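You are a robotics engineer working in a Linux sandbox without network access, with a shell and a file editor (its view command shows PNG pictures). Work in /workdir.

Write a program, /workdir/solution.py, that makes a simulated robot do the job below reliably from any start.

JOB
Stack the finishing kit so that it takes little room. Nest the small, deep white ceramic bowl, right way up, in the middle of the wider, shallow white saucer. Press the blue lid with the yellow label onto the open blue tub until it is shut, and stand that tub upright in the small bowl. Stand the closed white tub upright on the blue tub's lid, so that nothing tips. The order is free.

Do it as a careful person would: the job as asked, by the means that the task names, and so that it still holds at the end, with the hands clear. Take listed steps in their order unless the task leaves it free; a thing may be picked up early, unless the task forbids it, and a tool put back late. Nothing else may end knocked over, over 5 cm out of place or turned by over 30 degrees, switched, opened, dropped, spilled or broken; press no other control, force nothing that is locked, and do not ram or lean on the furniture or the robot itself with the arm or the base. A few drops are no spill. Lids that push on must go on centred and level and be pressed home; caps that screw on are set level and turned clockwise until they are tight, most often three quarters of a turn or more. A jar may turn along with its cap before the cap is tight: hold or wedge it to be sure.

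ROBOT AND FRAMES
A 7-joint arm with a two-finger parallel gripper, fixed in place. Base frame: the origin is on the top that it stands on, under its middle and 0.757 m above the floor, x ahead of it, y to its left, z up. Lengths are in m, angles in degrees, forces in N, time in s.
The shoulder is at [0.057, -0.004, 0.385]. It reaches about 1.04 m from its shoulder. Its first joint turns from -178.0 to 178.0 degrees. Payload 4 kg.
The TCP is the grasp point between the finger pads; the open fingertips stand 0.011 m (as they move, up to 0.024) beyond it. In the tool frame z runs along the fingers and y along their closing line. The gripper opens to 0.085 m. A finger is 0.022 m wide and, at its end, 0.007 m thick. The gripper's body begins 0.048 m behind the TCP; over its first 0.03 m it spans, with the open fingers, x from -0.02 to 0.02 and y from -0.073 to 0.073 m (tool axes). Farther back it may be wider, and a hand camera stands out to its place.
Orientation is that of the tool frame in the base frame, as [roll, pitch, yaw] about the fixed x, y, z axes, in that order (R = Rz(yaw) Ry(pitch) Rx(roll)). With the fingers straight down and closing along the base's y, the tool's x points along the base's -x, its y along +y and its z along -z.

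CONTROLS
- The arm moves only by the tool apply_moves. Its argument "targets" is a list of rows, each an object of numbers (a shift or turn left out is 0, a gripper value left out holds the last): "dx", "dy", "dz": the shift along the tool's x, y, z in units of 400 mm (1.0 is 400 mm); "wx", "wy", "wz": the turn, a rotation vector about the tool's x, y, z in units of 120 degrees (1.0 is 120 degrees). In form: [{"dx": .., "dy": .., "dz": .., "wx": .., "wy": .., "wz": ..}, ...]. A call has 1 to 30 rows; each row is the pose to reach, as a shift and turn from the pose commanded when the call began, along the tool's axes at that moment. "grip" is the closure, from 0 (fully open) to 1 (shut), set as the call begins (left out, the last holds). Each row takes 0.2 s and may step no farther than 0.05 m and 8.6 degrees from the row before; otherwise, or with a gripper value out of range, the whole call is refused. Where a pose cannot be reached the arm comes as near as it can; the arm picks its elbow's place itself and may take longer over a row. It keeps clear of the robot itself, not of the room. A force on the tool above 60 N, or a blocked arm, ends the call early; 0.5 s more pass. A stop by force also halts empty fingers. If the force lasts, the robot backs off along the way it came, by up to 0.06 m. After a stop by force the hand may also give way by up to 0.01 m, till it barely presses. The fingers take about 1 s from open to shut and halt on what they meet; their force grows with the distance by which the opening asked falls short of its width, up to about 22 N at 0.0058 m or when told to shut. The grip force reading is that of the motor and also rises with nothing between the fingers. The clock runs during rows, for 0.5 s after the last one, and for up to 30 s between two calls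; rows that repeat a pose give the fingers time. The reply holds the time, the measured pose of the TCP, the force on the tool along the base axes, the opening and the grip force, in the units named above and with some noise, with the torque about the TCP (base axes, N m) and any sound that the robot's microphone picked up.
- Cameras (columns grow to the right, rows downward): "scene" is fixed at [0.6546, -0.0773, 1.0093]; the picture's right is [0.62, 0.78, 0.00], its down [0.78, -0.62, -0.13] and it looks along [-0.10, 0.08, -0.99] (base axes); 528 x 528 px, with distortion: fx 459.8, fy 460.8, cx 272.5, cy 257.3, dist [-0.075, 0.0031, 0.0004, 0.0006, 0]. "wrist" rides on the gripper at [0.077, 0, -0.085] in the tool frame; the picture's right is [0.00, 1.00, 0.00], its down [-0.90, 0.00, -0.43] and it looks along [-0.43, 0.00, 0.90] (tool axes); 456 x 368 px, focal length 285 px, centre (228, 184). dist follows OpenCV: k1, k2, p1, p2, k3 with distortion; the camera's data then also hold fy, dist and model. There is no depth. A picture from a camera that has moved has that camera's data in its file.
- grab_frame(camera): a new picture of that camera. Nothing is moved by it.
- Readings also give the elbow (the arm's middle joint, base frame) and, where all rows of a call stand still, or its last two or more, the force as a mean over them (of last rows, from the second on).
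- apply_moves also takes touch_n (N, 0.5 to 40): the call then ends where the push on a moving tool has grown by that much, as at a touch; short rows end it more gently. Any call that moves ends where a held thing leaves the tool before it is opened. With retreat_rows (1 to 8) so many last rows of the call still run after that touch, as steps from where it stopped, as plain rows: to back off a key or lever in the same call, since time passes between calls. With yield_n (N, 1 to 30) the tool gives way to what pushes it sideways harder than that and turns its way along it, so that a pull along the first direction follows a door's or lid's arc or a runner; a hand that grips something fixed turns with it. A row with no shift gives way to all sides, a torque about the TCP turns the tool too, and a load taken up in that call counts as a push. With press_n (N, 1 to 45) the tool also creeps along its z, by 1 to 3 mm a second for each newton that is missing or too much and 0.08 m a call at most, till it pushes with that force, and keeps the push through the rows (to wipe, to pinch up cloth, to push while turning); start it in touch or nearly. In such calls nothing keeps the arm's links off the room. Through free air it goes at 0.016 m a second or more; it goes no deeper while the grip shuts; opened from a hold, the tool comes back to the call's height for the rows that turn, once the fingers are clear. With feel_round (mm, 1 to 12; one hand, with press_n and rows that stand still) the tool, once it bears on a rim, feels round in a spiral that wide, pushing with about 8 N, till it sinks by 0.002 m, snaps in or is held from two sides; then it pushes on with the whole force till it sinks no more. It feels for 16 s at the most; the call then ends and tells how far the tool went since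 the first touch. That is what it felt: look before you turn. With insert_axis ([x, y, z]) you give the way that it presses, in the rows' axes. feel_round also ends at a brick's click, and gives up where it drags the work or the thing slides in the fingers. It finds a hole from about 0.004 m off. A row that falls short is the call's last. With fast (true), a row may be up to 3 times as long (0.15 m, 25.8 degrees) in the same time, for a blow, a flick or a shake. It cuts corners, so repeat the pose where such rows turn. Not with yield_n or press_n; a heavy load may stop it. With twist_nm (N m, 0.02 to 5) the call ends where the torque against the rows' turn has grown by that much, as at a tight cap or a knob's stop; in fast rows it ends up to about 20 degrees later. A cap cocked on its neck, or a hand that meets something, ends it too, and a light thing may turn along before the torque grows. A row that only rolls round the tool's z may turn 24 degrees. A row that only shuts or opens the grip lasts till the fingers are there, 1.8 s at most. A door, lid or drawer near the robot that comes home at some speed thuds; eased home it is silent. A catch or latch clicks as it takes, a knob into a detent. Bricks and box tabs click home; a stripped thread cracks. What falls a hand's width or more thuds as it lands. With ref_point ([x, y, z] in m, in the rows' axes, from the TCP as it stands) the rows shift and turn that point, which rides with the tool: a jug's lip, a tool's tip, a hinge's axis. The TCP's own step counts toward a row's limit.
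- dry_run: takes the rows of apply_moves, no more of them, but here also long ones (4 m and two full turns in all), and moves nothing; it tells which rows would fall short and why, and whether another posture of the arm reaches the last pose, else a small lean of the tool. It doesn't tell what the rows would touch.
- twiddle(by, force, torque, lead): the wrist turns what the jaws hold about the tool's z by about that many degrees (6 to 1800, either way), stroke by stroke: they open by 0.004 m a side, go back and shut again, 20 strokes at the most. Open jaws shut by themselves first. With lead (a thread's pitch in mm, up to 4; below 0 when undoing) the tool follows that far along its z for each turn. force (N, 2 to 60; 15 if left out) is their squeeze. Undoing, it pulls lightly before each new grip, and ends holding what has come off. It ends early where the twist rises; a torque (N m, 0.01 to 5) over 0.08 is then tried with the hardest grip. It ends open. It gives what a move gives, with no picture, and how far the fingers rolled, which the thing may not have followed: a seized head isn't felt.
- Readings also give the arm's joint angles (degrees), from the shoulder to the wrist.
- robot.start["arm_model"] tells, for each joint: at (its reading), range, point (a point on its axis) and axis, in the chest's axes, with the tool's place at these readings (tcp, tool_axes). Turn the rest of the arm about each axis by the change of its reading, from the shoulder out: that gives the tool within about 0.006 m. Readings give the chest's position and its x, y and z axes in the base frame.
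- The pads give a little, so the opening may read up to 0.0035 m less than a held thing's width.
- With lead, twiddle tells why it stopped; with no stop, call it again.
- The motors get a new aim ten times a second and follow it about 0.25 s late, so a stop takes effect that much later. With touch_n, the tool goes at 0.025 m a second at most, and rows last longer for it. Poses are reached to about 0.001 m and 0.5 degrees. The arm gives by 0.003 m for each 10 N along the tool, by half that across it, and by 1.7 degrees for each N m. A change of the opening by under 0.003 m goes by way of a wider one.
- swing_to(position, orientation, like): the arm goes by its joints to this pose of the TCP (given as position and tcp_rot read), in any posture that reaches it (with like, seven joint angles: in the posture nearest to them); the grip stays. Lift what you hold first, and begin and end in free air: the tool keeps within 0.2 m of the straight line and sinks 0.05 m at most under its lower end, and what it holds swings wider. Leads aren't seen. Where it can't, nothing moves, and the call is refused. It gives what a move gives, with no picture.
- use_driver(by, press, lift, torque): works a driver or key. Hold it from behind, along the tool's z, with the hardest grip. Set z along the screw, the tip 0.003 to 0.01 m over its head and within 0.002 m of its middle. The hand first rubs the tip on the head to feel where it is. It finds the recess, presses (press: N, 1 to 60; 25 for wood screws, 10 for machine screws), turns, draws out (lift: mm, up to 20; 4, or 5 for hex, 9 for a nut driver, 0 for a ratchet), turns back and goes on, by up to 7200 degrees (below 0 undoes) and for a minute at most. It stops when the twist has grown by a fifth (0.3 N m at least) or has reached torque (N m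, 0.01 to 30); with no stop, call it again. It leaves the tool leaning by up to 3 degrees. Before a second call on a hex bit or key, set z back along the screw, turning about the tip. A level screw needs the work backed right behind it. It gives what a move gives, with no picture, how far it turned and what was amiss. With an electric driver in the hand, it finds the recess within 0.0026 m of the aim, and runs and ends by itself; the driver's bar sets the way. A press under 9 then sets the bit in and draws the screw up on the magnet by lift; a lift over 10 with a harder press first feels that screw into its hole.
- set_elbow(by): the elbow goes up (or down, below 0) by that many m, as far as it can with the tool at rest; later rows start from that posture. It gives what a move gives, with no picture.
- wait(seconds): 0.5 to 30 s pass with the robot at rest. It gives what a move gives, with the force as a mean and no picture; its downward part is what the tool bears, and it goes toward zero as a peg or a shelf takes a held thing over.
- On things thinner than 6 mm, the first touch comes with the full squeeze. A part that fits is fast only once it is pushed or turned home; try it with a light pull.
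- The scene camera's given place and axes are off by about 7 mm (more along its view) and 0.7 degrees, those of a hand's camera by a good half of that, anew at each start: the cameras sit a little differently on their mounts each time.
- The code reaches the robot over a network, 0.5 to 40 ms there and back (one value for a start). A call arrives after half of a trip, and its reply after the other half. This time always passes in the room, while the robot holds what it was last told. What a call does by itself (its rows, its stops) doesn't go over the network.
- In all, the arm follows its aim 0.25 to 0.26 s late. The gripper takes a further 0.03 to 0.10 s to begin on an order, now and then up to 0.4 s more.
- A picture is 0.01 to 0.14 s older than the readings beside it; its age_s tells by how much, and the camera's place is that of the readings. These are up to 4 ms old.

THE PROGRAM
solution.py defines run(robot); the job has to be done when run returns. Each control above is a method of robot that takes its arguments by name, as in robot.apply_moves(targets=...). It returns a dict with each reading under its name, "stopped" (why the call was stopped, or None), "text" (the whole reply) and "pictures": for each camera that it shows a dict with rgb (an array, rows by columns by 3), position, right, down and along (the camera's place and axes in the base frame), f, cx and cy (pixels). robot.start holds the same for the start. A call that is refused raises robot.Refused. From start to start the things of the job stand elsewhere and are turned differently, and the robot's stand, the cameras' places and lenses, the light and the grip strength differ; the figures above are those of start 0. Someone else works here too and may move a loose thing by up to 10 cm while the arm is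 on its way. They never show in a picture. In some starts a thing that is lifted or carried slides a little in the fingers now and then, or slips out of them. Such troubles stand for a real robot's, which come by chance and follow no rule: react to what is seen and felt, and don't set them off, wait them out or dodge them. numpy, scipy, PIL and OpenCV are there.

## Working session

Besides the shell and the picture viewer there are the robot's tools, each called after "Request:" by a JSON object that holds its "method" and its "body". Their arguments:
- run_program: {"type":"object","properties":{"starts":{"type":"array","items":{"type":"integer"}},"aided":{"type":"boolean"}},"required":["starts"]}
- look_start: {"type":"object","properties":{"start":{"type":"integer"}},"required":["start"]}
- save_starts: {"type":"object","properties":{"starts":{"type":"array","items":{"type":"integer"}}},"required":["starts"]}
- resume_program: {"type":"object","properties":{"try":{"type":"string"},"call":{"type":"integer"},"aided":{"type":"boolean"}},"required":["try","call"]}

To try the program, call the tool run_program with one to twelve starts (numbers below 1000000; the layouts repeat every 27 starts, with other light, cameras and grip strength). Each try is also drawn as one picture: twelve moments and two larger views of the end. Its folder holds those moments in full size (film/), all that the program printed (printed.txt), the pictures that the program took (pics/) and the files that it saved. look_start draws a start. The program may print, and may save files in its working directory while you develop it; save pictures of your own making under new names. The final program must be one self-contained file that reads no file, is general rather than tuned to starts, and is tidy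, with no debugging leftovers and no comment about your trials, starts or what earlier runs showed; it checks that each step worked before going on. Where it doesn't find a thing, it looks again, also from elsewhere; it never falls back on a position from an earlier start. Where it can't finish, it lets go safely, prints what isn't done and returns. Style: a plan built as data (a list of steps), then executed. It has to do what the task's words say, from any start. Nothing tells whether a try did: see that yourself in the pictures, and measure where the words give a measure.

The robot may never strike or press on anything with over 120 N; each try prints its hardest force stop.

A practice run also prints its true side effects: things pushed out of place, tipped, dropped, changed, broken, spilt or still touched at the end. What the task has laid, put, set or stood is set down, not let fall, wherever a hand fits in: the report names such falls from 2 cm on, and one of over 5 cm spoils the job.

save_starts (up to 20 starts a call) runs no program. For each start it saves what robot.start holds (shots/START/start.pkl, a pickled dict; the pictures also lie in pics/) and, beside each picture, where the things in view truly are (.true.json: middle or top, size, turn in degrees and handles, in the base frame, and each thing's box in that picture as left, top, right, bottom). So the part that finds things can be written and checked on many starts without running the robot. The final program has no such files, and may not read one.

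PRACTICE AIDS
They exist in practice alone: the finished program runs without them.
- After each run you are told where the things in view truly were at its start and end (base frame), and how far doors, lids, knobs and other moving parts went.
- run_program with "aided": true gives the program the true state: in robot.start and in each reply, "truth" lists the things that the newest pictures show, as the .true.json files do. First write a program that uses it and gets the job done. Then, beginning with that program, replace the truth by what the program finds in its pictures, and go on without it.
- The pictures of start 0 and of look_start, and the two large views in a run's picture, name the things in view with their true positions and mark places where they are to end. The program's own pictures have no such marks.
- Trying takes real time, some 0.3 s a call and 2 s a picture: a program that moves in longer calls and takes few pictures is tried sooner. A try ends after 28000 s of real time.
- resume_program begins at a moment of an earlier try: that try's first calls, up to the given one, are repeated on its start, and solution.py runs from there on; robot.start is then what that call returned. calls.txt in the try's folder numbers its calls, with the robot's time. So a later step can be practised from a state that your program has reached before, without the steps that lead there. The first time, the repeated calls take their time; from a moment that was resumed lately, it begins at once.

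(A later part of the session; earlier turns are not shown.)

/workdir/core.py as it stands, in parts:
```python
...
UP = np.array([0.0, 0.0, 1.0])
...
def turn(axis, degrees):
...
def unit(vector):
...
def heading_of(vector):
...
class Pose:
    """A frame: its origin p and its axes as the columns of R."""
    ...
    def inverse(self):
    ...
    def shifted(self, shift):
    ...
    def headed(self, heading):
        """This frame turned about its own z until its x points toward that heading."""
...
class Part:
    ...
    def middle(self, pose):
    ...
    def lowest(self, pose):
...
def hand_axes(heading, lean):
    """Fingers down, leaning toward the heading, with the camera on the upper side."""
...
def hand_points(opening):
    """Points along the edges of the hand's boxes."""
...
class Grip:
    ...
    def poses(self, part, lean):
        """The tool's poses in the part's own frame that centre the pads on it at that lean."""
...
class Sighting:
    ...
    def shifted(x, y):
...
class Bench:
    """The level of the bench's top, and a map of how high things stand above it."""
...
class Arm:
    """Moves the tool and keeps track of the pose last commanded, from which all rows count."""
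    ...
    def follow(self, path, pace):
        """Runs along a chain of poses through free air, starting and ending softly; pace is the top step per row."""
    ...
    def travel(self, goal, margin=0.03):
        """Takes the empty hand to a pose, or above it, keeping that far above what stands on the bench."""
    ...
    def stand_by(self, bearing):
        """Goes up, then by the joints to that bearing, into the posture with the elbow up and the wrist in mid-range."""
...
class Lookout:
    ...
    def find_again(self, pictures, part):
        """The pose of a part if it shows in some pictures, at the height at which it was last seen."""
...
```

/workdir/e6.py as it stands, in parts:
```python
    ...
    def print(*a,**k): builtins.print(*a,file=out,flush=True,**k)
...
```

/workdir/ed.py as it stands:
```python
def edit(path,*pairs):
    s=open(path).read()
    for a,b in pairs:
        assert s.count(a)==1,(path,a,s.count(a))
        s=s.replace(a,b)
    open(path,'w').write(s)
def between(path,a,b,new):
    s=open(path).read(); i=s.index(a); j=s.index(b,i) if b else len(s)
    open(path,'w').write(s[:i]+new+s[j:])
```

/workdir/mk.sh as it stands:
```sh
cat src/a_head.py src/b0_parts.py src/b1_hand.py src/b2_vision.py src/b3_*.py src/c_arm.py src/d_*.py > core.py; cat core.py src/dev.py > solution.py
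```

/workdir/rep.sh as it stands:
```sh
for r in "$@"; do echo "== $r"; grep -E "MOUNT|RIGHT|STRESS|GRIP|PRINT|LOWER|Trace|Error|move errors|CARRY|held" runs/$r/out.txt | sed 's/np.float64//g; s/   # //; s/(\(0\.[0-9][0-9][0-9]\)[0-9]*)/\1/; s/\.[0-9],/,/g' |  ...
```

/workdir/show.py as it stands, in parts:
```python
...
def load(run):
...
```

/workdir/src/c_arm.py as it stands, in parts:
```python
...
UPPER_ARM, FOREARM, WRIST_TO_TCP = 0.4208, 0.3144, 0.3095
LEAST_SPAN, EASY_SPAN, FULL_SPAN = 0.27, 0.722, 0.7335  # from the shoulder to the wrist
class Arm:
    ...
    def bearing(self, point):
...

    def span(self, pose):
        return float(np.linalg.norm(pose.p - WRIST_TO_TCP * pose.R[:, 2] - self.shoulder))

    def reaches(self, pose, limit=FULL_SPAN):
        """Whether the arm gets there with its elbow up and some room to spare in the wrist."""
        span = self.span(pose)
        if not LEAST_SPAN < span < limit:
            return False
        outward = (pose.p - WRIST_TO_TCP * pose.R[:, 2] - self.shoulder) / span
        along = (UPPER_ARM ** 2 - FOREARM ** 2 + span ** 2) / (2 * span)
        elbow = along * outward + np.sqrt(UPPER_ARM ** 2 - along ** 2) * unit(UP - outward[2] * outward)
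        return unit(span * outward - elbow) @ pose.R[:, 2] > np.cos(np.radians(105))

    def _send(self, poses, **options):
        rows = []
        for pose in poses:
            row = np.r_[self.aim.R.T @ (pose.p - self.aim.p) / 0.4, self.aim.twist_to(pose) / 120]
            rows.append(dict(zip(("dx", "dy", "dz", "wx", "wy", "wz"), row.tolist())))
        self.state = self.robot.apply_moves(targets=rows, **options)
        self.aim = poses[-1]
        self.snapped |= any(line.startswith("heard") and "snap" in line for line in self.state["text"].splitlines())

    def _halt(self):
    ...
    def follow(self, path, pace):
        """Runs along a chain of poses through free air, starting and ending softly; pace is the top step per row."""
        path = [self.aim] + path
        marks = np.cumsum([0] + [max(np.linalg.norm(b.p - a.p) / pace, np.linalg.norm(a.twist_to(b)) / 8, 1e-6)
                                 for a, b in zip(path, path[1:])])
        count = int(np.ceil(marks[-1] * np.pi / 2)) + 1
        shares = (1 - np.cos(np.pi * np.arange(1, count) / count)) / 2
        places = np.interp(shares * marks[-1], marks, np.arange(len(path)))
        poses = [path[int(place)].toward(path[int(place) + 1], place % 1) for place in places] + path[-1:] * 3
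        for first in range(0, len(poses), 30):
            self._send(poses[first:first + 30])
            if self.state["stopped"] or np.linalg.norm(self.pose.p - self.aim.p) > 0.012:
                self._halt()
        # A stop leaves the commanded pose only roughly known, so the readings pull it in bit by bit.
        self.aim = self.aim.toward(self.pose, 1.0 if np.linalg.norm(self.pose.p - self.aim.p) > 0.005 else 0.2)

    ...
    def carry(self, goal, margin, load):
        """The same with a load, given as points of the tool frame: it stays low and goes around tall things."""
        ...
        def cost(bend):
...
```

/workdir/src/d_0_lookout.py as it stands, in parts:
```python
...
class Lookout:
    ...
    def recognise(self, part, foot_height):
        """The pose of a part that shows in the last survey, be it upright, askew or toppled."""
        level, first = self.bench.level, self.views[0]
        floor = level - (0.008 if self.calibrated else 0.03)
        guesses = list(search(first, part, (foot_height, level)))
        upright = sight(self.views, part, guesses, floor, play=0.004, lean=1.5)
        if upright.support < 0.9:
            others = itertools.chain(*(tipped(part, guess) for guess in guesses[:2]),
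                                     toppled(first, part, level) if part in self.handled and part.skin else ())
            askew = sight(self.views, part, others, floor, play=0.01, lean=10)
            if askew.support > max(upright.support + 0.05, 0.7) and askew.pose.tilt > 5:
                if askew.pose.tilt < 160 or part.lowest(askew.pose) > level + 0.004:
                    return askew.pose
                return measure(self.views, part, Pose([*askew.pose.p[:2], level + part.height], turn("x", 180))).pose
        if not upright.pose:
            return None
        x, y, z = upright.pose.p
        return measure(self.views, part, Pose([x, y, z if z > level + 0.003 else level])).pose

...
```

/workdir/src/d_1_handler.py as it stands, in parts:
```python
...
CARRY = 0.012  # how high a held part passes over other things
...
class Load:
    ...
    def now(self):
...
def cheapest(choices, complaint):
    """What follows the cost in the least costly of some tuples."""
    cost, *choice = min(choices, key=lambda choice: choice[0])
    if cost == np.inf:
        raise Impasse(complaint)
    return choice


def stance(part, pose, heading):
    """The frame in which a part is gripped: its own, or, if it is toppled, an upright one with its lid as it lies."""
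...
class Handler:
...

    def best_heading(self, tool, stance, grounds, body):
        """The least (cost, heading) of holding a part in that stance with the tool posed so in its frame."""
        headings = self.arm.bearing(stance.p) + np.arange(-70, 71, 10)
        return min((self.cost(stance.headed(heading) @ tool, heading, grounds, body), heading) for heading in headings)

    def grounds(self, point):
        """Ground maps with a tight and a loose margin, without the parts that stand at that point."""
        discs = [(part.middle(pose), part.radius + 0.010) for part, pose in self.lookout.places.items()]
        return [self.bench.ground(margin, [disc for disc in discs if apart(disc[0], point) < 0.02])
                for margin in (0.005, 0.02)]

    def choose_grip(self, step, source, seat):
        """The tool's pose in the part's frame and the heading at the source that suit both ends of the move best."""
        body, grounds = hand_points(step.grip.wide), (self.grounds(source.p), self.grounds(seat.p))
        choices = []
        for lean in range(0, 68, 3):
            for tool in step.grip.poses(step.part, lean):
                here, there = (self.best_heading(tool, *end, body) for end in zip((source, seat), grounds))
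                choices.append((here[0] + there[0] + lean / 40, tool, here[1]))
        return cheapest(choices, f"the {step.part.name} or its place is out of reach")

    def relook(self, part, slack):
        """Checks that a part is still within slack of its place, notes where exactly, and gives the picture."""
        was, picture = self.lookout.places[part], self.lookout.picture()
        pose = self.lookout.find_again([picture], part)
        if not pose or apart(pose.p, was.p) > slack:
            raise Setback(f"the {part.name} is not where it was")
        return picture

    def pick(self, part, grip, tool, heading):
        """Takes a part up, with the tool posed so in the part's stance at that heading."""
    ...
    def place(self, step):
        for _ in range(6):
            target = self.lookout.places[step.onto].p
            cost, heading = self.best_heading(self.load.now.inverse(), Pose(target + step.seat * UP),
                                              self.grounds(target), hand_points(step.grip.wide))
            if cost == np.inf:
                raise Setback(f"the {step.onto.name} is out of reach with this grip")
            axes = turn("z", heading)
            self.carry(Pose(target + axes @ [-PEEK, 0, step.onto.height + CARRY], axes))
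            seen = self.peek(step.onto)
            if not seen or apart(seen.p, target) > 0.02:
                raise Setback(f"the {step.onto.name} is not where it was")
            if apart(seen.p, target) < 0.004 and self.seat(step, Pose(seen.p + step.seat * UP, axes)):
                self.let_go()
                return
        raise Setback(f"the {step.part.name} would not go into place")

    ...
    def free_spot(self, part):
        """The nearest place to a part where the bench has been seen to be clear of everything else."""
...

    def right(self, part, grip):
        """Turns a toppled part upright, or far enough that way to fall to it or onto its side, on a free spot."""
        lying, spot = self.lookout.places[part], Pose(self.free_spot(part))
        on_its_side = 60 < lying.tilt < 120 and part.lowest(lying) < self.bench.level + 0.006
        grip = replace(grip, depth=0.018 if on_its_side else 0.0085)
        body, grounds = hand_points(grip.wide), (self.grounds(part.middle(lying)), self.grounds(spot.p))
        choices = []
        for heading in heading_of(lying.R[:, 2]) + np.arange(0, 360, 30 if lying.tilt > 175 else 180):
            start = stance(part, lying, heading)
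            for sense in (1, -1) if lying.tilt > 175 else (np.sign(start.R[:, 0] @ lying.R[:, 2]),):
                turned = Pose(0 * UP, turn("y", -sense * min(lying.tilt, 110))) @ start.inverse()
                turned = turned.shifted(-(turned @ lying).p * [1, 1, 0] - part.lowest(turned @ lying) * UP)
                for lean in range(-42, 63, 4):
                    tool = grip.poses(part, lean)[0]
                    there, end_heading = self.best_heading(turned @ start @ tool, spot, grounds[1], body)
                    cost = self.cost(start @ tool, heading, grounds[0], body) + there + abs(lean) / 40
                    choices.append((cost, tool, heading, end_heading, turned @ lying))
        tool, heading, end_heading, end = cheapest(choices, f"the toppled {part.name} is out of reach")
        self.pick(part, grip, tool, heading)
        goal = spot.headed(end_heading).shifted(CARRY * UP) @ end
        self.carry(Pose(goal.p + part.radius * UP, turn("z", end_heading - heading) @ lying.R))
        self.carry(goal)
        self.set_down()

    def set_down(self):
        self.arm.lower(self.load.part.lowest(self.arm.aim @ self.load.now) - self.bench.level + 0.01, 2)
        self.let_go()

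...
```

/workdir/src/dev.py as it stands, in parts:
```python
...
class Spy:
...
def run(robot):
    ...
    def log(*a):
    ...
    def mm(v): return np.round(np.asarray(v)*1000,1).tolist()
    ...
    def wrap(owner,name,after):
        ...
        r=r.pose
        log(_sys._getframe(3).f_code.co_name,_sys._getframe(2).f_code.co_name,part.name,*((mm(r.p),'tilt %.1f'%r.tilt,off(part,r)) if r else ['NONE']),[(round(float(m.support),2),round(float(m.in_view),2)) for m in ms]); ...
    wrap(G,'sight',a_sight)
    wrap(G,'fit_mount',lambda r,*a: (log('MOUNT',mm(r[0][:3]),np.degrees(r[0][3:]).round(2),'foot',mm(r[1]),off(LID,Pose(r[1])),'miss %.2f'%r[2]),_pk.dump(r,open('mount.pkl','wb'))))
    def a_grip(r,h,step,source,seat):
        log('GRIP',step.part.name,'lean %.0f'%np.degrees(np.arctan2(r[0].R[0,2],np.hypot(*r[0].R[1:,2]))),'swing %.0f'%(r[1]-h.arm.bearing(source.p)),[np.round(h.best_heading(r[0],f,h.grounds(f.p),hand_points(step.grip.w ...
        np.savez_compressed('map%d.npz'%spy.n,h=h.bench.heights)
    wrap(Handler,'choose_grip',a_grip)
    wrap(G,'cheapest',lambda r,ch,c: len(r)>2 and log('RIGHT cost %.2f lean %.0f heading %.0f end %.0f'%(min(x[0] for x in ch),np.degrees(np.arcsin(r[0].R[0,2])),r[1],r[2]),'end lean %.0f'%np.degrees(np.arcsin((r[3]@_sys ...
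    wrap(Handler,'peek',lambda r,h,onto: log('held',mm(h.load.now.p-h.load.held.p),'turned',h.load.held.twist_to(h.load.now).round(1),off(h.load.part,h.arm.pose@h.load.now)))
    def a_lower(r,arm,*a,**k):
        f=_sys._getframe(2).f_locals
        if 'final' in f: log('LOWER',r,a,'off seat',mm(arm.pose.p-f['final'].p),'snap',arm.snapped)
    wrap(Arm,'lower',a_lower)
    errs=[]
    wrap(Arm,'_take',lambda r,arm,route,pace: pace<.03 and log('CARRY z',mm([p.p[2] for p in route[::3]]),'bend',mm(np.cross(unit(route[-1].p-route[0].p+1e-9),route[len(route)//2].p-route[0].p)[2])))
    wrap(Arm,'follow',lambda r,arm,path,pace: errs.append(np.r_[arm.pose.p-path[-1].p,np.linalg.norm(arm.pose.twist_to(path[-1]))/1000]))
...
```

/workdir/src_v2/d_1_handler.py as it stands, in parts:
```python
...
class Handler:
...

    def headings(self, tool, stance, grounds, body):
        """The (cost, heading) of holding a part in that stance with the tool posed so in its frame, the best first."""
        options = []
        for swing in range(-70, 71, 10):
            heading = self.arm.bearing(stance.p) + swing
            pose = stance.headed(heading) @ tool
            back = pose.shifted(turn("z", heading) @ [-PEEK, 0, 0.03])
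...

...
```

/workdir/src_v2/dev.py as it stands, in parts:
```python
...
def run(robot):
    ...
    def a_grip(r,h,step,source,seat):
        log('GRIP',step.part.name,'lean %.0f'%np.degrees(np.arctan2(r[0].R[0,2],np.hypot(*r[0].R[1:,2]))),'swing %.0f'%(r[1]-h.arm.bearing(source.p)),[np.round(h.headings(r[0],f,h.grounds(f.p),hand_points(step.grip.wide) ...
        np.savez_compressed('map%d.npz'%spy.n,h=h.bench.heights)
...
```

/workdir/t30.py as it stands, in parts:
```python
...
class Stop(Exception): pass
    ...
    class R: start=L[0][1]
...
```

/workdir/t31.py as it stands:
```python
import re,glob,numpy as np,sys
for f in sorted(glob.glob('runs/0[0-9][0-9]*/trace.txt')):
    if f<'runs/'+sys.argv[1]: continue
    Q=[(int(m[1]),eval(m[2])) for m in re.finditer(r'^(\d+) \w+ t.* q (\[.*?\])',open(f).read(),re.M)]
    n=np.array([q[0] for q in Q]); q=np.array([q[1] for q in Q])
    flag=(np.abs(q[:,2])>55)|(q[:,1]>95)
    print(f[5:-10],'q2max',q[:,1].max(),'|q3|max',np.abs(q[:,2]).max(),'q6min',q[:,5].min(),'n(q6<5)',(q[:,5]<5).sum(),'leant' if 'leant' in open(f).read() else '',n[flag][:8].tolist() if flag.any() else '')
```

```bash
cd /workdir && export OMP_NUM_THREADS=1 OPENBLAS_NUM_THREADS=1 && python3 - <<'E'
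from ed import *
between('src/c_arm.py','    def reaches(','    def _send(','''    def bend(self, point, fingers):
        """How far the wrist is bent, with the elbow up, when the fingers point that way at that point."""
        to_wrist = point - WRIST_TO_TCP * fingers - self.shoulder
        span, outward = min(np.linalg.norm(to_wrist), FULL_SPAN), unit(to_wrist)
        along = (UPPER_ARM ** 2 - FOREARM ** 2 + span ** 2) / (2 * span)
        elbow = along * outward + np.sqrt(max(UPPER_ARM ** 2 - along ** 2, 0)) * unit(UP - outward[2] * outward)
        return np.degrees(np.arccos(np.clip(unit(to_wrist - elbow) @ fingers, -1, 1)))

    def reaches(self, pose, limit=FULL_SPAN):
        """Whether the arm gets there with its elbow up and some room to spare in the wrist."""
        return LEAST_SPAN < self.span(pose) < limit and self.bend(pose.p, pose.R[:, 2]) < 105

    def flips(self, pose):
        """Whether the wrist passes through straight as the fingers lean that way, which throws the elbow aside."""
        return any(self.bend(pose.p, unit(share * pose.R[:, 2] - (1 - share) * UP)) < 18 for share in (0.4, 0.6, 0.8, 1))

''')
between('src/d_1_handler.py','    def best_heading(','    def grounds(','''    def headings(self, tool, stance, grounds, body):
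        """Each (cost, heading) of holding a part in that stance with the tool posed so in its frame, the best first."""
        return sorted((self.cost(stance.headed(heading) @ tool, heading, grounds, body), heading)
                      for heading in self.arm.bearing(stance.p) + np.arange(-70, 71, 10))

''')
edit('src/d_1_handler.py',("(self.best_heading(tool, *end, body) for end","(self.headings(tool, *end, body)[0] for end"),
('''            cost, heading = self.best_heading(self.load.now.inverse(), Pose(target + step.seat * UP),
                                              self.grounds(target), hand_points(step.grip.wide))
''','''            cost, heading = self.headings(self.load.now.inverse(), Pose(target + step.seat * UP),
                                          self.grounds(target), hand_points(step.grip.wide))[0]
'''),
('''        """Checks that a part is still within slack of its place, notes where exactly, and gives the picture."""
        was, picture = self.lookout.places[part], self.lookout.picture()
        pose = self.lookout.find_again([picture], part)
''','''        """Checks that a part is still within slack of its place, notes where exactly, and gives the picture."""
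        was, picture = self.lookout.places[part], self.lookout.picture()
        too_low = picture.camera.p[2] < part.middle(was)[2] + 0.035
        pose = was if too_low else self.lookout.find_again([picture], part)
'''))
between('src/d_1_handler.py','    def right(','    def set_down(','''    def rightings(self, part, grip, spot):
        """Each way to grip a toppled part and turn it upright, or by 110 degrees: (cost, tool, heading, end pose)."""
        lying, body = self.lookout.places[part], hand_points(grip.wide)
        grounds = self.grounds(part.middle(lying)), self.grounds(spot.p)
        for heading in heading_of(lying.R[:, 2]) + np.arange(0, 360, 30 if lying.tilt > 175 else 180):
            start = stance(part, lying, heading)
            for sense in (1, -1) if lying.tilt > 175 else (np.sign(start.R[:, 0] @ lying.R[:, 2]),):
                angle = sense * min(lying.tilt, 110)
                end = Pose(0 * UP, turn("y", -angle) @ start.R.T @ lying.R)
                end = end.shifted(-part.lowest(end) * UP)
                for lean in range(-42, 63, 4):
                    tool = grip.poses(part, lean)[0]
                    here = self.cost(start @ tool, heading, grounds[0], body) + abs(lean) / 40
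                    if here == np.inf or not -53 < lean + angle < 69 or self.arm.flips(start @ tool):
                        continue
                    ended = end @ lying.inverse() @ start @ tool
                    for there, facing in self.headings(ended, spot, grounds[1], body):
                        if not self.arm.flips(spot.headed(facing) @ ended):
                            yield here + there, tool, heading, facing, spot.headed(facing) @ end
                            break

    def right(self, part, grip):
        """Sets a toppled part down on a free spot, upright or so that it tips that way or onto its side."""
        lying = self.lookout.places[part]
        on_its_side = 60 < lying.tilt < 120 and part.lowest(lying) < self.bench.level + 0.006
        grip = replace(grip, depth=0.018 if on_its_side else 0.0085)
        choices = self.rightings(part, grip, Pose(self.free_spot(part)))
        tool, heading, facing, end = cheapest(choices, f"the toppled {part.name} is out of reach")
        self.pick(part, grip, tool, heading)
        self.carry(Pose(end.p + (CARRY + part.radius) * UP, turn("z", facing - heading) @ lying.R))
        self.carry(end.shifted(CARRY * UP))
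        self.set_down()

''')
edit('src/d_1_handler.py',("    cost, *choice = min(choices, key=lambda choice: choice[0])","    cost, *choice = min(choices, key=lambda choice: choice[0], default=[np.inf])"))
s=open('src/dev.py').read()
i=s.index("    wrap(G,'cheapest'"); j=s.index('\n',i)
s=s[:i]+"""    wrap(G,'cheapest',lambda r,ch,c: len(r)>2 and log('RIGHT from %.0f lean %.0f heading %.0f end %.0f'%(_sys._getframe(2).f_locals['lying'].tilt,np.degrees(np.arcsin(r[0].R[0,2])),r[1],r[2]),'tilt %.0f'%r[3].tilt,mm(r[3].p)))"""+s[j:]
s=s.replace("np.round(h.best_heading(r[0],f,h.grounds(f.p),hand_points(step.grip.wide)),2)","np.round(h.headings(r[0],f,h.grounds(f.p),hand_points(step.grip.wide))[0],2)")
open('src/dev.py','w').write(s)
E
sh mk.sh; python3 t30.py
```

```text
014_start118 [ 0.605 -0.04   0.02 ] tilt 73 heading -172 5.7sTraceback (most recent call last):
  File "/workdir/t30.py", line 19, in <module>
    t=time.time(); h.right(part,PLAN[k].grip); print('  %.1fs'%(time.time()-t))
                   ~~~~~~~^^^^^^^^^^^^^^^^^^^
  File "/workdir/core.py", line 1110, in right
    tool, heading, facing, end = cheapest(choices, f"the toppled {part.name} is out of reach")
                                 ~~~~~~~~^^^^^^^^^^^^^^^^^^^^^^^^^^^^^^^^^^^^^^^^^^^^^^^^^^^^^
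  File "/workdir/core.py", line 913, in cheapest
    raise Impasse(complaint)
core.Impasse: the toppled white tub is out of reach
```

```bash
cd /workdir && cat core.py > solution.py && cat >> solution.py <<'E'
def run(robot):
    bench=Bench(); arm=Arm(robot,bench)
    def show(t): print(t,[int(q) for q in arm.state['joint angles']],'elbow z %.2f'%arm.state['elbow'][2],'err %.1f'%(1000*np.linalg.norm(arm.pose.p-arm.aim.p)),'t%.0f'%arm.state['clock'])
    P=np.array([.56,-.1,.10])
    for mode,swing in (('plain',-25),('chunks',-25),('chunks',20),('lift',-25),('lift',20)):
        arm.stand_by(-10); arm.travel(Pose(P,hand_axes(-10+swing,0))); show(mode+' start')
        if mode=='plain':
            arm.follow([Pose(P,hand_axes(-10+swing,60))],.025); show('  end')
            arm.state=robot.set_elbow(by=.4); show('  lifted'); continue
        for lean in (15,30,45,60):
            arm.follow([Pose(P,hand_axes(-10+swing,lean))],.025)
            if mode=='lift':
                e=arm.state['elbow'][2]; arm.state=robot.set_elbow(by=.4); show('  %d (%.2f)'%(lean,e))
            else: show('  %d'%lean)
    print(arm.state['text'][-300:])
E
```

```text
(no output)
```

Request:
{"method": "run_program", "body": {"starts": [0], "aided": true}}

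```text
start 0: the program ran to its end; ended at 104 s after 41 calls; force stops 0; side effects: none; picture: runs/017_start0/film.png
truly, at the start (base frame, m): dip dish middle [0.84, -0.078, 0.015], turned -100.0 degrees; trinket dish middle [0.636, -0.077, 0.012], turned -90.0 degrees; flux tub middle [0.761, 0.231, 0.011], turned 107.0 degrees; wax tub middle [0.48, 0.0, 0.014], turned 0.0 degrees; flux tub lid middle [0.77, 0.17, 0.005], turned 0.0 degrees; wax tub lid middle [0.48, 0.0, 0.026], turned 0.0 degrees
truly, at the end (base frame, m): dip dish middle [0.84, -0.078, 0.015], turned -100.0 degrees; trinket dish middle [0.636, -0.077, 0.012], turned -90.0 degrees; flux tub middle [0.761, 0.231, 0.011], turned 107.0 degrees; flux tub lid middle [0.77, 0.17, 0.005], turned 0.0 degrees; wax tub lid middle [0.48, 0.0, 0.026], turned 0.0 degrees; guitar pick middle [0.621, 0.188, 0.004], turned 40.0 degrees
plain start [-17, 50, -10, 93, 13, 37, -34] elbow z 0.66 err 1.0 t13
  end [44, 78, 43, 133, -21, -48, -58] elbow z 0.47 err 0.9 t16
  lifted [21, 67, 13, 132, -37, -65, -24] elbow z 0.55 err 0.9 t19
chunks start [-17, 50, -9, 92, 12, 38, -33] elbow z 0.65 err 1.4 t30
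  15 [-4, 45, 4, 108, 18, 14, -45] elbow z 0.68 err 0.7 t32
  30 [17, 49, 27, 121, 13, -12, -52] elbow z 0.66 err 0.8 t34
  45 [34, 62, 40, 130, -1, -34, -54] elbow z 0.58 err 0.8 t36
  60 [44, 78, 42, 133, -21, -48, -58] elbow z 0.47 err 0.9 t38
chunks start [-22, 51, -17, 92, 21, 39, 4] elbow z 0.65 err 0.5 t50
  15 [-27, 47, -17, 108, 24, 14, 4] elbow z 0.67 err 0.5 t52
  30 [-28, 47, -12, 121, 26, -15, 5] elbow z 0.67 err 0.5 t54
  45 [-32, 54, -8, 130, 28, -45, 11] elbow z 0.63 err 0.6 t55
  60 [-38, 67, -7, 133, 35, -70, 20] elbow z 0.54 err 0.3 t57
lift start [-17, 50, -9, 93, 11, 37, -32] elbow z 0.65 err 1.5 t68
  15 (0.68) [-4, 45, 4, 108, 17, 13, -44] elbow z 0.68 err 0.8 t70
  30 (0.66) [7, 46, 13, 121, -30, -14, -4] elbow z 0.67 err 0.6 t75
  45 (0.63) [10, 54, 8, 129, -33, -43, -10] elbow z 0.63 err 0.2 t77
  60 (0.55) [17, 66, 8, 132, -38, -68, -20] elbow z 0.55 err 0.3 t80
lift start [-22, 51, -18, 92, 22, 39, 3] elbow z 0.65 err 0.9 t92
  15 (0.67) [-21, 45, -9, 108, 1, 12, 24] elbow z 0.68 err 0.4 t96
  30 (0.66) [-30, 47, -14, 121, 20, -14, 12] elbow z 0.67 err 0.4 t99
  45 (0.62) [-30, 54, -6, 130, 30, -45, 9] elbow z 0.63 err 0.6 t102
  60 (0.55) [-37, 67, -5, 133, 36, -71, 18] elbow z 0.55 err 1.1 t104
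.02, -0.02]
grip_width: 0.0852
finger_force: 0.0
joint angles: [-37.2, 67.3, -5.8, 133.1, 36.3, -71.9, 18.7]
elbow: [0.3664, -0.239, 0.5475]
out of reach, approached as far as the arm can: row 1
chest position: [-0.0002, 0.0001, 0.3846]
chest axes: [[1.0, 0.0, 0.0], [0.0, 1.0, 0.0], [0.0, 0.0, 1.0]]
```

```bash
cd /workdir && export OMP_NUM_THREADS=1 OPENBLAS_NUM_THREADS=1 && python3 - <<'E'
from ed import *
between('src/c_arm.py','    def span(','    def _send(','''    def wrist(self, pose):
        """Where the wrist stands off the shoulder with the tool at that pose."""
        return pose.p - WRIST_TO_TCP * pose.R[:, 2] - self.shoulder

    def span(self, pose):
        return float(np.linalg.norm(self.wrist(pose)))

    def elbow(self, pose):
        """The same for the elbow, when it is as high as it can be."""
        span, outward = self.span(pose), unit(self.wrist(pose))
        along = min((UPPER_ARM ** 2 - FOREARM ** 2 + span ** 2) / (2 * span), UPPER_ARM)
        return along * outward + np.sqrt(UPPER_ARM ** 2 - along ** 2) * unit(UP - outward[2] * outward)

    def bend(self, pose):
        """By how much the wrist is then bent."""
        return np.degrees(np.arccos(np.clip(unit(self.wrist(pose) - self.elbow(pose)) @ pose.R[:, 2], -1, 1)))

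    def reaches(self, pose, limit=FULL_SPAN):
        """Whether the arm gets there with its elbow up and some room to spare in the wrist."""
        return LEAST_SPAN < self.span(pose) < limit and self.bend(pose) < 105

''')
edit('src/c_arm.py',('''        for first in range(0, len(poses), 30):
            self._send(poses[first:first + 30])
            if self.state["stopped"] or np.linalg.norm(self.pose.p - self.aim.p) > 0.012:
                self._halt()
''','''        # A wrist that passes through straight throws the elbow aside and down, so such moves go in short stages.
        bends = [self.bend(pose) for pose in poses]
        stage = 6 if min(bends) < 30 and np.ptp(bends) > 20 else 30
        for first in range(0, len(poses), stage):
            self._send(poses[first:first + stage])
            if self.state["stopped"] or np.linalg.norm(self.pose.p - self.aim.p) > 0.012:
                self._halt()
            sag = self.shoulder[2] + self.elbow(self.aim)[2] - self.state["elbow"][2]
            if stage < 30 and sag > 0.05:
                self.state = self.robot.set_elbow(by=float(sag))
'''))
edit('src/d_1_handler.py',('''                    if here == np.inf or not -53 < lean + angle < 69 or self.arm.flips(start @ tool):
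                        continue
                    ended = end @ lying.inverse() @ start @ tool
                    for there, facing in self.headings(ended, spot, grounds[1], body):
                        if not self.arm.flips(spot.headed(facing) @ ended):
                            yield here + there, tool, heading, facing, spot.headed(facing) @ end
                            break
''','''                    if here < np.inf and -53 < lean + angle < 69:
                        there, facing = self.best_heading(end @ lying.inverse() @ start @ tool, spot, grounds[1], body)
                        yield here + there, tool, heading, facing, spot.headed(facing) @ end
'''),
("(self.headings(tool, *end, body)[0] for end","(self.best_heading(tool, *end, body) for end"),
('''            cost, heading = self.headings(self.load.now.inverse(), Pose(target + step.seat * UP),
                                          self.grounds(target), hand_points(step.grip.wide))[0]
''','''            cost, heading = self.best_heading(self.load.now.inverse(), Pose(target + step.seat * UP),
                                              self.grounds(target), hand_points(step.grip.wide))
'''))
between('src/d_1_handler.py','    def headings(','    def grounds(','''    def best_heading(self, tool, stance, grounds, body):
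        """The least (cost, heading) of holding a part in that stance with the tool posed so in its frame."""
        headings = self.arm.bearing(stance.p) + np.arange(-70, 71, 10)
        return min((self.cost(stance.headed(heading) @ tool, heading, grounds, body), heading) for heading in headings)

''')
s=open('src/dev.py').read()
s=s.replace("np.round(h.headings(r[0],f,h.grounds(f.p),hand_points(step.grip.wide))[0],2)","np.round(h.best_heading(r[0],f,h.grounds(f.p),hand_points(step.grip.wide)),2)")
open('src/dev.py','w').write(s)
E
sh mk.sh; python3 t30.py | cut -c1-150 | head -12
```

```text
014_start118 [ 0.605 -0.04   0.02 ] tilt 73 heading -172 4.7s
  pick [ 0.574 -0.044  0.037] [ 0.66  0.09 -0.74] heading 8 0.018
  carry [ 0.534 -0.062  0.036] tilt 73 tool [ 0.502 -0.064  0.054] [ 0.67  0.03 -0.74] x [0.74 0.03 0.67] low hand 0.031
  carry [ 0.534 -0.062  0.012] tilt 0 tool [ 0.542 -0.062  0.048] [-0.52 -0.02 -0.85] x [ 0.85  0.04 -0.52] low hand 0.024
  0.4s
014_start125 [ 0.646 -0.007  0.03 ] tilt 51 heading -17 7.7s
  pick [ 0.662 -0.012  0.061] [-0.1   0.03 -0.99] heading -17 0.0085
  carry [0.725 0.111 0.036] tilt 51 tool [0.742 0.114 0.067] [-0.1  -0.02 -0.99] x [ 0.98  0.16 -0.1 ] low hand 0.045
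  carry [0.725 0.111 0.012] tilt 0 tool [0.712 0.109 0.045] [ 0.7   0.12 -0.71] x [0.7  0.12 0.71] low hand 0.022
  0.5s
014_start127 [0.534 0.105 0.025] tilt 180 heading -148 0.8s
  pick [0.537 0.111 0.025] [-0.31 -0.59 -0.74] heading 62 0.0085
```

Request:
{"method": "run_program", "body": {"starts": [142,139,147,153,115], "aided": true}}

```text
start 142: the program ran to its end; ended at 625 s after 399 calls; force stops 0; side effects: none; picture: runs/018_start142/film.png
truly, at the start (base frame, m): dip dish middle [0.732, 0.553, 0.012], turned 87.0 degrees; trinket dish middle [0.897, 0.26, 0.009], turned 114.0 degrees; flux tub middle [0.451, 0.521, 0.008], turned 69.0 degrees; flux tub lid middle [0.63, 0.37, 0.002], turned 90.0 degrees; amplifier power switch middle [0.151, 0.525, 0.2], turned to -18.0 degrees (shut -18.0, open 18.0); amplifier volume knob middle [0.146, 0.462, 0.196], turned to 135.0 degrees (shut 0.0, open 270.0); amplifier gain knob middle [0.146, 0.4, 0.196], turned to 135.0 degrees (shut 0.0, open 270.0); input jack plug middle [0.148, 0.348, 0.196], turned 90.0 degrees; practice amplifier middle [0.12, 0.44, 0.093], turned 90.0 degrees; soldering heat knob middle [0.216, 0.647, 0.08], turned to 0.0 degrees (shut 0.0, open 270.0); soldering power switch middle [0.219, 0.698, 0.084], turned to -18.0 degrees (shut -18.0, open 18.0); white wax dauber middle [0.28, 0.545, 0.032], turned 90.0 degrees; soldering station middle [0.19, 0.665, 0.035], turned 90.0 degrees; grey oil dauber middle [0.34, 0.55, 0.032], turned 90.0 degrees; microfibre cloth middle [0.322, 0.407, 0.0]; soldering station cord middle [0.02, 0.673, 0.013]
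truly, at the end (base frame, m): dip dish middle [0.896, 0.261, 0.02], turned 73.0 degrees; trinket dish middle [0.897, 0.26, 0.009], turned 114.0 degrees; flux tub lid middle [0.896, 0.261, 0.033], turned 52.0 degrees; wax tub lid middle [0.896, 0.261, 0.064], turned 59.0 degrees; guitar pick middle [0.612, 0.222, 0.001], turned 130.0 degrees; brown flux dauber middle [0.635, 0.535, 0.032], turned 90.0 degrees
truly, parts that move: amplifier power switch turns from -18 (shut) to 18 (open) degrees: -18 at the start, -18 to -18 on the way, -18 at the end; amplifier volume knob turns from 0 (shut) to 270 (open) degrees: 135 at the start, 135 to 135 on the way, 135 at the end; amplifier gain knob turns from 0 (shut) to 270 (open) degrees: 135 at the start, 135 to 135 on the way, 135 at the end; soldering heat knob turns from 0 (shut) to 270 (open) degrees: 0 at the start, 0 to 0 on the way, 0 at the end; soldering power switch turns from -18 (shut) to 18 (open) degrees: -18 at the start, -18 to -18 on the way, -18 at the end; bass tailpiece stud turns from -720 (shut) to 720 (open) degrees: -0 at the start, -0 to -0 on the way, -0 at the end; tailpiece slides from -3 (shut) to 3 (open) mm: 0 at the start, 0 to 0 on the way, 0 at the end
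Trying again: the small bowl is not where it was.
Trying again: stress drop.
Trying again: a move ended early (stopped in row 6: the held thing left the tool; the commanded pose is now the measured one).
Trying again: stress drop.
Trying again: the blue lid is not where it was.
Trying again: stress drop.

start 139: the program ran to its end; ended at 358 s after 222 calls; force stops 0; side effects: none; picture: runs/018_start139/film.png
truly, at the start (base frame, m): dip dish middle [1.029, -0.002, 0.015], turned 118.0 degrees; trinket dish middle [0.687, -0.095, 0.012], turned -13.0 degrees; flux tub middle [0.702, 0.233, 0.011], turned -5.0 degrees; wax tub middle [0.48, 0.0, 0.014], turned 0.0 degrees; flux tub lid middle [0.77, 0.17, 0.005], turned 0.0 degrees; wax tub lid middle [0.48, 0.0, 0.026], turned 0.0 degrees
truly, at the end (base frame, m): dip dish middle [0.685, -0.101, 0.023], turned 121.0 degrees; trinket dish middle [0.686, -0.099, 0.012], turned -13.0 degrees; flux tub lid middle [0.685, -0.101, 0.036], turned -20.0 degrees; wax tub lid middle [0.685, -0.102, 0.067], turned -9.0 degrees; guitar pick middle [0.621, 0.188, 0.004], turned 40.0 degrees
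truly, parts that move: bass tailpiece stud turns from -720 (shut) to 720 (open) degrees: -0 at the start, -0 to -0 on the way, -0 at the end; tailpiece slides from -3 (shut) to 3 (open) mm: 0 at the start, 0 to 0 on the way, 0 at the end; treble tailpiece stud turns from -720 (shut) to 720 (open) degrees: -0 at the start, -0 to -0 on the way, -0 at the end; guitar volume knob turns from 0 (shut) to 300 (open) degrees: 300 at the start, 300 to 300 on the way, 300 at the end; guitar bass-cut knob turns from 0 (shut) to 300 (open) degrees: 0 at the start, 0 to 0 on the way, 0 at the end
Trying again: stress drop.

start 147: the program ran to its end; ended at 498 s after 311 calls; force stops 0; side effects: none; picture: runs/018_start147/film.png
truly, at the start (base frame, m): dip dish middle [1.028, -0.021, 0.015], turned -164.0 degrees; trinket dish middle [0.593, 0.08, 0.012], turned -129.0 degrees; flux tub middle [0.79, 0.181, 0.011], turned -177.0 degrees; wax tub middle [0.43, 0.0, 0.014], turned 0.0 degrees; flux tub lid middle [0.72, 0.17, 0.005], turned 0.0 degrees; guitar pick middle [0.571, 0.188, 0.004], turned 40.0 degrees; wax tub lid middle [0.43, 0.0, 0.026], turned 0.0 degrees; rosewood offcut middle [0.74, 0.32, 0.004], turned -4.0 degrees; guitar jack plug middle [0.555, 0.474, 0.01], turned 0.0 degrees; brown flux dauber middle [0.885, 0.165, 0.035], turned 0.0 degrees
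truly, at the end (base frame, m): dip dish middle [0.593, 0.078, 0.023], turned -168.0 degrees; trinket dish middle [0.592, 0.08, 0.012], turned -129.0 degrees; flux tub lid middle [0.593, 0.078, 0.036], turned -3.0 degrees; wax tub lid middle [0.593, 0.079, 0.067], turned 8.0 degrees; guitar pick middle [0.571, 0.188, 0.004], turned 40.0 degrees; rosewood offcut middle [0.74, 0.32, 0.004], turned -4.0 degrees; brown flux dauber middle [0.885, 0.165, 0.035], turned 0.0 degrees
truly, parts that move: guitar bass-cut knob turns from 0 (shut) to 300 (open) degrees: 0 at the start, 0 to 0 on the way, 0 at the end
Trying again: stress drop.
Trying again: stress drop.
Trying again: stress drop.

start 153: the program ran to its end; ended at 394 s after 254 calls; force stops 0; side effects: none; picture: runs/018_start153/film.png
truly, at the start (base frame, m): dip dish middle [0.738, 0.722, 0.015], turned 2.0 degrees; trinket dish middle [0.518, 0.58, 0.012], turned -137.0 degrees; flux tub middle [0.401, 0.725, 0.011], turned 10.0 degrees; wax tub middle [0.304, 0.304, 0.014], turned 45.0 degrees; flux tub lid middle [0.389, 0.629, 0.005], turned 45.0 degrees; wax tub lid middle [0.304, 0.304, 0.026], turned 45.0 degrees; guitar pick middle [0.271, 0.537, 0.004], turned 85.0 degrees
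truly, at the end (base frame, m): dip dish middle [0.517, 0.581, 0.023], turned 38.0 degrees; trinket dish middle [0.518, 0.581, 0.012], turned -136.0 degrees; flux tub lid middle [0.517, 0.582, 0.036], turned 36.0 degrees; wax tub lid middle [0.519, 0.583, 0.067], turned 86.0 degrees; brown flux dauber middle [0.509, 0.742, 0.035], turned 45.0 degrees; guitar pick middle [0.271, 0.537, 0.004], turned 85.0 degrees; wiring jig middle [0.453, 0.806, 0.018], turned 53.0 degrees; rosewood offcut middle [0.297, 0.749, 0.004], turned 41.0 degrees
truly, parts that move: bass tailpiece stud turns from -720 (shut) to 720 (open) degrees: -0 at the start, -0 to -0 on the way, -0 at the end; tailpiece slides from -3 (shut) to 3 (open) mm: 0 at the start, 0 to 0 on the way, 0 at the end
Trying again: stress drop.
Trying again: stress drop.

start 115: the program ran to its end; ended at 412 s after 252 calls; force stops 0; side effects: none; picture: runs/018_start115/film.png
truly, at the start (base frame, m): dip dish middle [0.732, 0.553, 0.012], turned 87.0 degrees; trinket dish middle [0.897, 0.26, 0.009], turned 114.0 degrees; flux tub middle [0.451, 0.521, 0.008], turned 69.0 degrees; wax tub middle [0.8, 0.08, 0.011], turned 90.0 degrees; flux tub lid middle [0.63, 0.37, 0.002], turned 90.0 degrees; bass tailpiece stud middle [0.402, -0.052, 0.076], turned to -0.0 degrees (shut -720.0, open 720.0); tailpiece middle [0.36, -0.048, 0.073], slid to 0.0 (shut -0.003, open 0.003); treble tailpiece stud middle [0.318, -0.045, 0.076], turned to -0.0 degrees (shut -720.0, open 720.0); guitar volume knob middle [0.28, -0.024, 0.075], turned to 300.0 degrees (shut 0.0, open 300.0); guitar jack plug middle [0.326, 0.205, 0.007], turned 90.0 degrees; electric guitar middle [0.333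, -0.392, 0.044], turned 85.0 degrees; guitar pick middle [0.612, 0.221, 0.001], turned 130.0 degrees; input jack plug middle [0.148, 0.348, 0.196], turned 90.0 degrees; guitar strap middle [0.491, -0.152, 0.006]; guitar lead middle [0.129, 0.201, 0.041]; amplifier gain knob middle [0.146, 0.4, 0.196], turned to 135.0 degrees (shut 0.0, open 270.0)
truly, at the end (base frame, m): dip dish middle [0.899, 0.259, 0.02], turned 84.0 degrees; trinket dish middle [0.897, 0.26, 0.009], turned 114.0 degrees; flux tub lid middle [0.898, 0.259, 0.033], turned 54.0 degrees; wax tub lid middle [0.899, 0.259, 0.064], turned 131.0 degrees; guitar pick middle [0.612, 0.221, 0.001], turned 130.0 degrees; brown flux dauber middle [0.635, 0.535, 0.032], turned 90.0 degrees
truly, parts that move: bass tailpiece stud turns from -720 (shut) to 720 (open) degrees: -0 at the start, -0 to -0 on the way, -0 at the end; tailpiece slides from -3 (shut) to 3 (open) mm: 0 at the start, 0 to 0 on the way, 0 at the end; treble tailpiece stud turns from -720 (shut) to 720 (open) degrees: -0 at the start, -0 to -0 on the way, -0 at the end; guitar volume knob turns from 0 (shut) to 300 (open) degrees: 300 at the start, 300 to 300 on the way, 300 at the end; amplifier gain knob turns from 0 (shut) to 270 (open) degrees: 135 at the start, 135 to 135 on the way, 135 at the end; amplifier volume knob turns from 0 (shut) to 270 (open) degrees: 135 at the start, 135 to 135 on the way, 135 at the end; soldering heat knob turns from 0 (shut) to 270 (open) degrees: 0 at the start, 0 to 0 on the way, 0 at the end
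Trying again: the small bowl is not where it was.
Trying again: stress drop.
Trying again: stress drop.
```

```bash
cd /workdir && python3 t31.py 018; W=130 sh rep.sh 018_start142 018_start139 018_start147 018_start153 018_start115 | grep -E "==|RIGHT|STRESS|PRINT|MOUNT"; for r in 142 115; do grep -B12 -m1 "small bowl is not where" runs/018_start$r/trace.txt | grep -v "pic wrist" | cut -c1-180; done; grep -B8 -m1 "blue lid is not where" runs/018_start142/trace.txt | grep -v "pic wrist" | cut -c1-180; grep -c set_e runs/018*/trace.txt
```

```text
018_start115 q2max 91 |q3|max 56 q6min -22 n(q6<5) 18  [1]
018_start139 q2max 93 |q3|max 56 q6min -69 n(q6<5) 23  [25]
018_start142 q2max 93 |q3|max 38 q6min -51 n(q6<5) 30  
018_start147 q2max 94 |q3|max 52 q6min -70 n(q6<5) 38  
018_start153 q2max 99 |q3|max 56 q6min -62 n(q6<5) 32  [24, 55, 57, 59]
== 018_start142
36 MOUNT [-4, -1, 6.1] [0.4 0.4 0.1] foot [629, 370, -3.1] err [-1, 0, -0.1] tt 0 miss 0.23
54 PRINT Trying again: the small bowl is not where it was.
83 STRESS drop small bowl -0.058 [790, 287, 37.8]
85 PRINT Trying again: stress drop.
113 PRINT Trying again: a move ended early (stopped in row 6: the held thing left the tool; the commanded pose is now the measured
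180 STRESS drop blue lid -0.037 [444, 466, 30.7]
182 PRINT Trying again: stress drop.
209 PRINT Trying again: the blue lid is not where it was.
330 STRESS drop white tub 0.022 [866, 252, 59.7]
332 PRINT Trying again: stress drop.
341 RIGHT from 41 lean 54 heading 29 end 24 tilt 0 [776, 313, -3.1]
== 018_start139
37 MOUNT [-2, 2, -5.6] [-0.07  0.38  0.42] foot [769, 170, 0.1] err [-0, 0, 0.1] tt 0 miss 0.23
104 STRESS drop blue lid 0.012 [664, 219, 33.2]
106 PRINT Trying again: stress drop.
== 018_start147
37 MOUNT [-3, -3, -0.7] [0.15 0.13 0.03] foot [720, 169, -0.0] err [0, -0, -0.0] tt 0 miss 0.29
69 STRESS drop small bowl -0.047 [579, 65, 43.9]
71 PRINT Trying again: stress drop.
130 STRESS drop blue lid -0.041 [728, 168, 21.7]
132 PRINT Trying again: stress drop.
203 STRESS drop shut blue tub 0.012 [553, 70, 53.1]
205 PRINT Trying again: stress drop.
214 RIGHT from 61 lean 26 heading 358 end 12 tilt 0 [466, 88, -0.0]
== 018_start153
35 MOUNT [-0, 4, -9.5] [ 0.39  0.23 -0.27] foot [388, 628, -0.1] err [-0, -0, -0.1] tt 0 miss 0.21
65 STRESS drop small bowl -0.057 [564, 512, 45.2]
67 PRINT Trying again: stress drop.
210 STRESS drop white tub -0.056 [455, 501, 56.0]
212 PRINT Trying again: stress drop.
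== 018_start115
39 MOUNT [2, 1, 11.1] [-0.07  0.07  0.14] foot [631, 369, -3.0] err [1, -0, 0.0] tt 0 miss 0.17
56 PRINT Trying again: the small bowl is not where it was.
86 STRESS drop small bowl 0.012 [861, 242, 36.4]
88 PRINT Trying again: stress drop.
124 STRESS drop blue lid -0.063 [473, 452, 26.7]
126 PRINT Trying again: stress drop.
48 apply t77.5 [0.8566, 0.2249, 0.2047] F [0.0, 0.0, -0.3] w 0.085  q [14, 68, -3, 30, 1, 56, 1] 
   # 49 locate recognise saucer [894.8, 261.2, -2.5] tilt 2.4 err [-1.7, 1.2, 0.5] tt 0 [(1.0, 1.0), (0.93, 1.0)]
   # 49 GRIP small bowl lean 27 swing -10 [[0.07, 29.56], [0.07, 7.36]]
50 apply t83.0 [0.8571, 0.2251, 0.2046] F [0.6, -0.4, 0.7] w 0.0218 {'grip': 0.74} q [14, 68, -2, 30, 2, 56, 1] 
51 apply t86.8 [0.7362, 0.498, 0.1008] F [0.6, -0.4, 0.0] w 0.0218  q [29, 75, -10, 38, -2, 38, -1] 
   # 52 relook find_again small bowl [731.1, 554.2, -3.1] tilt 0.0 err [-0.9, 1.2, -0.1] tt 0 [(0.89, 1.0), (1.0, 0.86)]
53 apply t89.2 [0.7473, 0.5132, 0.0648] F [-0.1, 0.0, -0.3] w 0.0218  q [31, 82, -9, 27, -2, 42, -1] 
   # 54 relook find_again small bowl [796.3, 527.0, -3.1] tilt 0.0 err [-0.7, 1.0, -0.1] tt 0 [(0.09, 0.78), (1.0, 0.92)]
   # 54 PRINT Trying again: the small bowl is not where it was.
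50 apply t89.5 [0.8645, 0.2129, 0.2064] F [-0.3, -0.6, 0.2] w 0.0851  q [8, 72, -32, 27, 33, 60, -6] 
   # 51 locate recognise saucer [897.7, 260.0, -2.5] tilt 0.6 err [0.7, -0.1, 0.5] tt 0 [(1.0, 1.0), (0.89, 1.0), (0.89, 1.0), (0.07, 0.56)]
   # 51 locate recognise saucer [895.7, 260.5, -2.4] tilt 7.9 err [0.3, -0.0, 0.5] tt 0 [(0.94, 1.0)]
   # 51 GRIP small bowl lean 27 swing 10 [[0.07, 49.4], [0.07, 27.3]]
52 apply t95.0 [0.8645, 0.2129, 0.2062] F [-0.5, 0.0, -1.0] w 0.0216 {'grip': 0.74} q [8, 72, -32, 27, 33, 60, -6] 
53 apply t99.6 [0.6793, 0.5705, 0.1] F [-0.5, -0.6, 0.5] w 0.0216  q [39, 77, -26, 37, 49, 44, -16] 
   # 54 relook find_again small bowl [732.9, 552.7, -3.0] tilt 0.0 err [0.9, -0.3, 0.0] tt 0 [(1.0, 0.83)]
55 apply t102.1 [0.6959, 0.5758, 0.0659] F [0.0, -0.2, 0.3] w 0.0216  q [40, 83, -26, 28, 48, 45, -11] 
   # 56 relook find_again small bowl [774.0, 604.0, -3.0] tilt 0.0 err [1.0, -0.0, 0.0] tt 0 [(0.16, 0.78), (1.0, 1.0)]
   # 56 PRINT Trying again: the small bowl is not where it was.
   # 205 relook find_again blue lid [447.7, 463.6, 1.1] tilt 0.0 err [-0.3, -0.4, -0.9] tt 12 [(0.58, 1.0), (0.67, 1.0)]
206 apply t320.9 [0.4467, 0.4639, 0.0244] F [-0.7, -0.3, -0.1] w 0.058 {'touch_n': 3} q [46, 66, -8, 69, 10, 45, 43] 
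   # 207 relook find_again blue lid [447.5, 464.5, 1.1] tilt 0.0 err [-0.5, 0.5, -0.9] tt 12 [(0.56, 1.0), (0.55, 1.0)]
208 apply t323.5 [0.4475, 0.4645, 0.0259] F [0.3, 0.2, 2.8] w 0.0494 {'grip': 1.0} q [46, 65, -7, 69, 10, 44, 43] 
   # 209 relook find_again blue lid NONE [(0.47, 0.91), (0.5, 0.93)]
   # 209 PRINT Trying again: the blue lid is not where it was.
runs/018_start115/trace.txt:4
runs/018_start139/trace.txt:3
runs/018_start142/trace.txt:1
runs/018_start147/trace.txt:3
runs/018_start153/trace.txt:0
```

```bash
cd /workdir && cat > t32.py <<'E'
import re,glob,numpy as np,sys,collections
for f in sorted(glob.glob('runs/0[0-9][0-9]*/out.txt')):
    if f<'runs/'+sys.argv[1]: continue
    C=collections.defaultdict(list)
    for l in open(f):
        m=re.match(r' +# (\d+) locate recognise (.*?) (\[.*?\] tilt ([\d.]+) (?:err \[.*?\] tt (\d+))?|NONE).*?(\[\(.*\)\]|\[\])$',l)
        if m: C[int(m[1])].append((m[2],float(m[4] or -1),int(m[5] or -1),max([s[0] for s in eval(m[6])[(1 if not C[int(m[1])] else 0):]] or [0])))
    for n,v in C.items():
        if len(v)>1 and v[0][1]>=0: print(f[5:-8],n,v[0][0],'true',v[0][2],'| up %.2f'%v[0][3],'| askew %.2f tilt %.0f'%(v[1][3],v[1][1]))
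E
python3 t32.py 014
```

```text
014_start118 187 white tub true 77 | up 0.55 | askew 0.61 tilt 32
014_start118 199 white tub true 77 | up 0.55 | askew 0.73 tilt 22
014_start124 159 shut blue tub true 0 | up 0.85 | askew 0.86 tilt 3
014_start124 165 shut blue tub true 0 | up 0.88 | askew 0.91 tilt 8
014_start128 231 white tub true 0 | up 0.00 | askew 0.97 tilt 12
015_start118 74 small bowl true 3 | up 0.88 | askew 0.89 tilt 7
015_start118 205 white tub true 180 | up 0.64 | askew 0.91 tilt 180
015_start125 128 blue lid true 0 | up 0.89 | askew 0.92 tilt 6
015_start127 92 blue lid true 31 | up 0.53 | askew 0.98 tilt 32
015_start127 269 white tub true 180 | up 0.66 | askew 0.95 tilt 179
015_start128 74 small bowl true 35 | up 0.53 | askew 0.56 tilt 28
016_start134 270 white tub true 18 | up 0.81 | askew 0.92 tilt 29
016_start142 63 saucer true 0 | up 0.88 | askew 0.94 tilt 7
016_start142 227 white tub true 180 | up 0.57 | askew 0.95 tilt 177
018_start115 8 blue lid true 0 | up 0.00 | askew 0.77 tilt 3
018_start115 51 saucer true 0 | up 0.89 | askew 0.94 tilt 8
018_start115 71 saucer true 0 | up 0.89 | askew 0.96 tilt 7
018_start139 116 blue lid true 23 | up 0.63 | askew 0.90 tilt 24
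018_start142 69 saucer true 0 | up 0.89 | askew 0.96 tilt 8
018_start142 128 saucer true 0 | up 0.85 | askew 0.93 tilt 8
018_start153 78 small bowl true 11 | up 0.89 | askew 0.94 tilt 10
```

```bash
cd /workdir && python3 - <<'E'
from ed import *
edit('src/d_0_lookout.py',("        if upright.support < 0.9:\n","        if upright.support < 0.9 and part in self.handled:\n"),
("if part in self.handled and part.skin else ())","if part.skin else ())"))
E
sed -i 's/^STRESS=.*/STRESS=0/' src/dev.py; sh mk.sh
```

```text
(no output)
```

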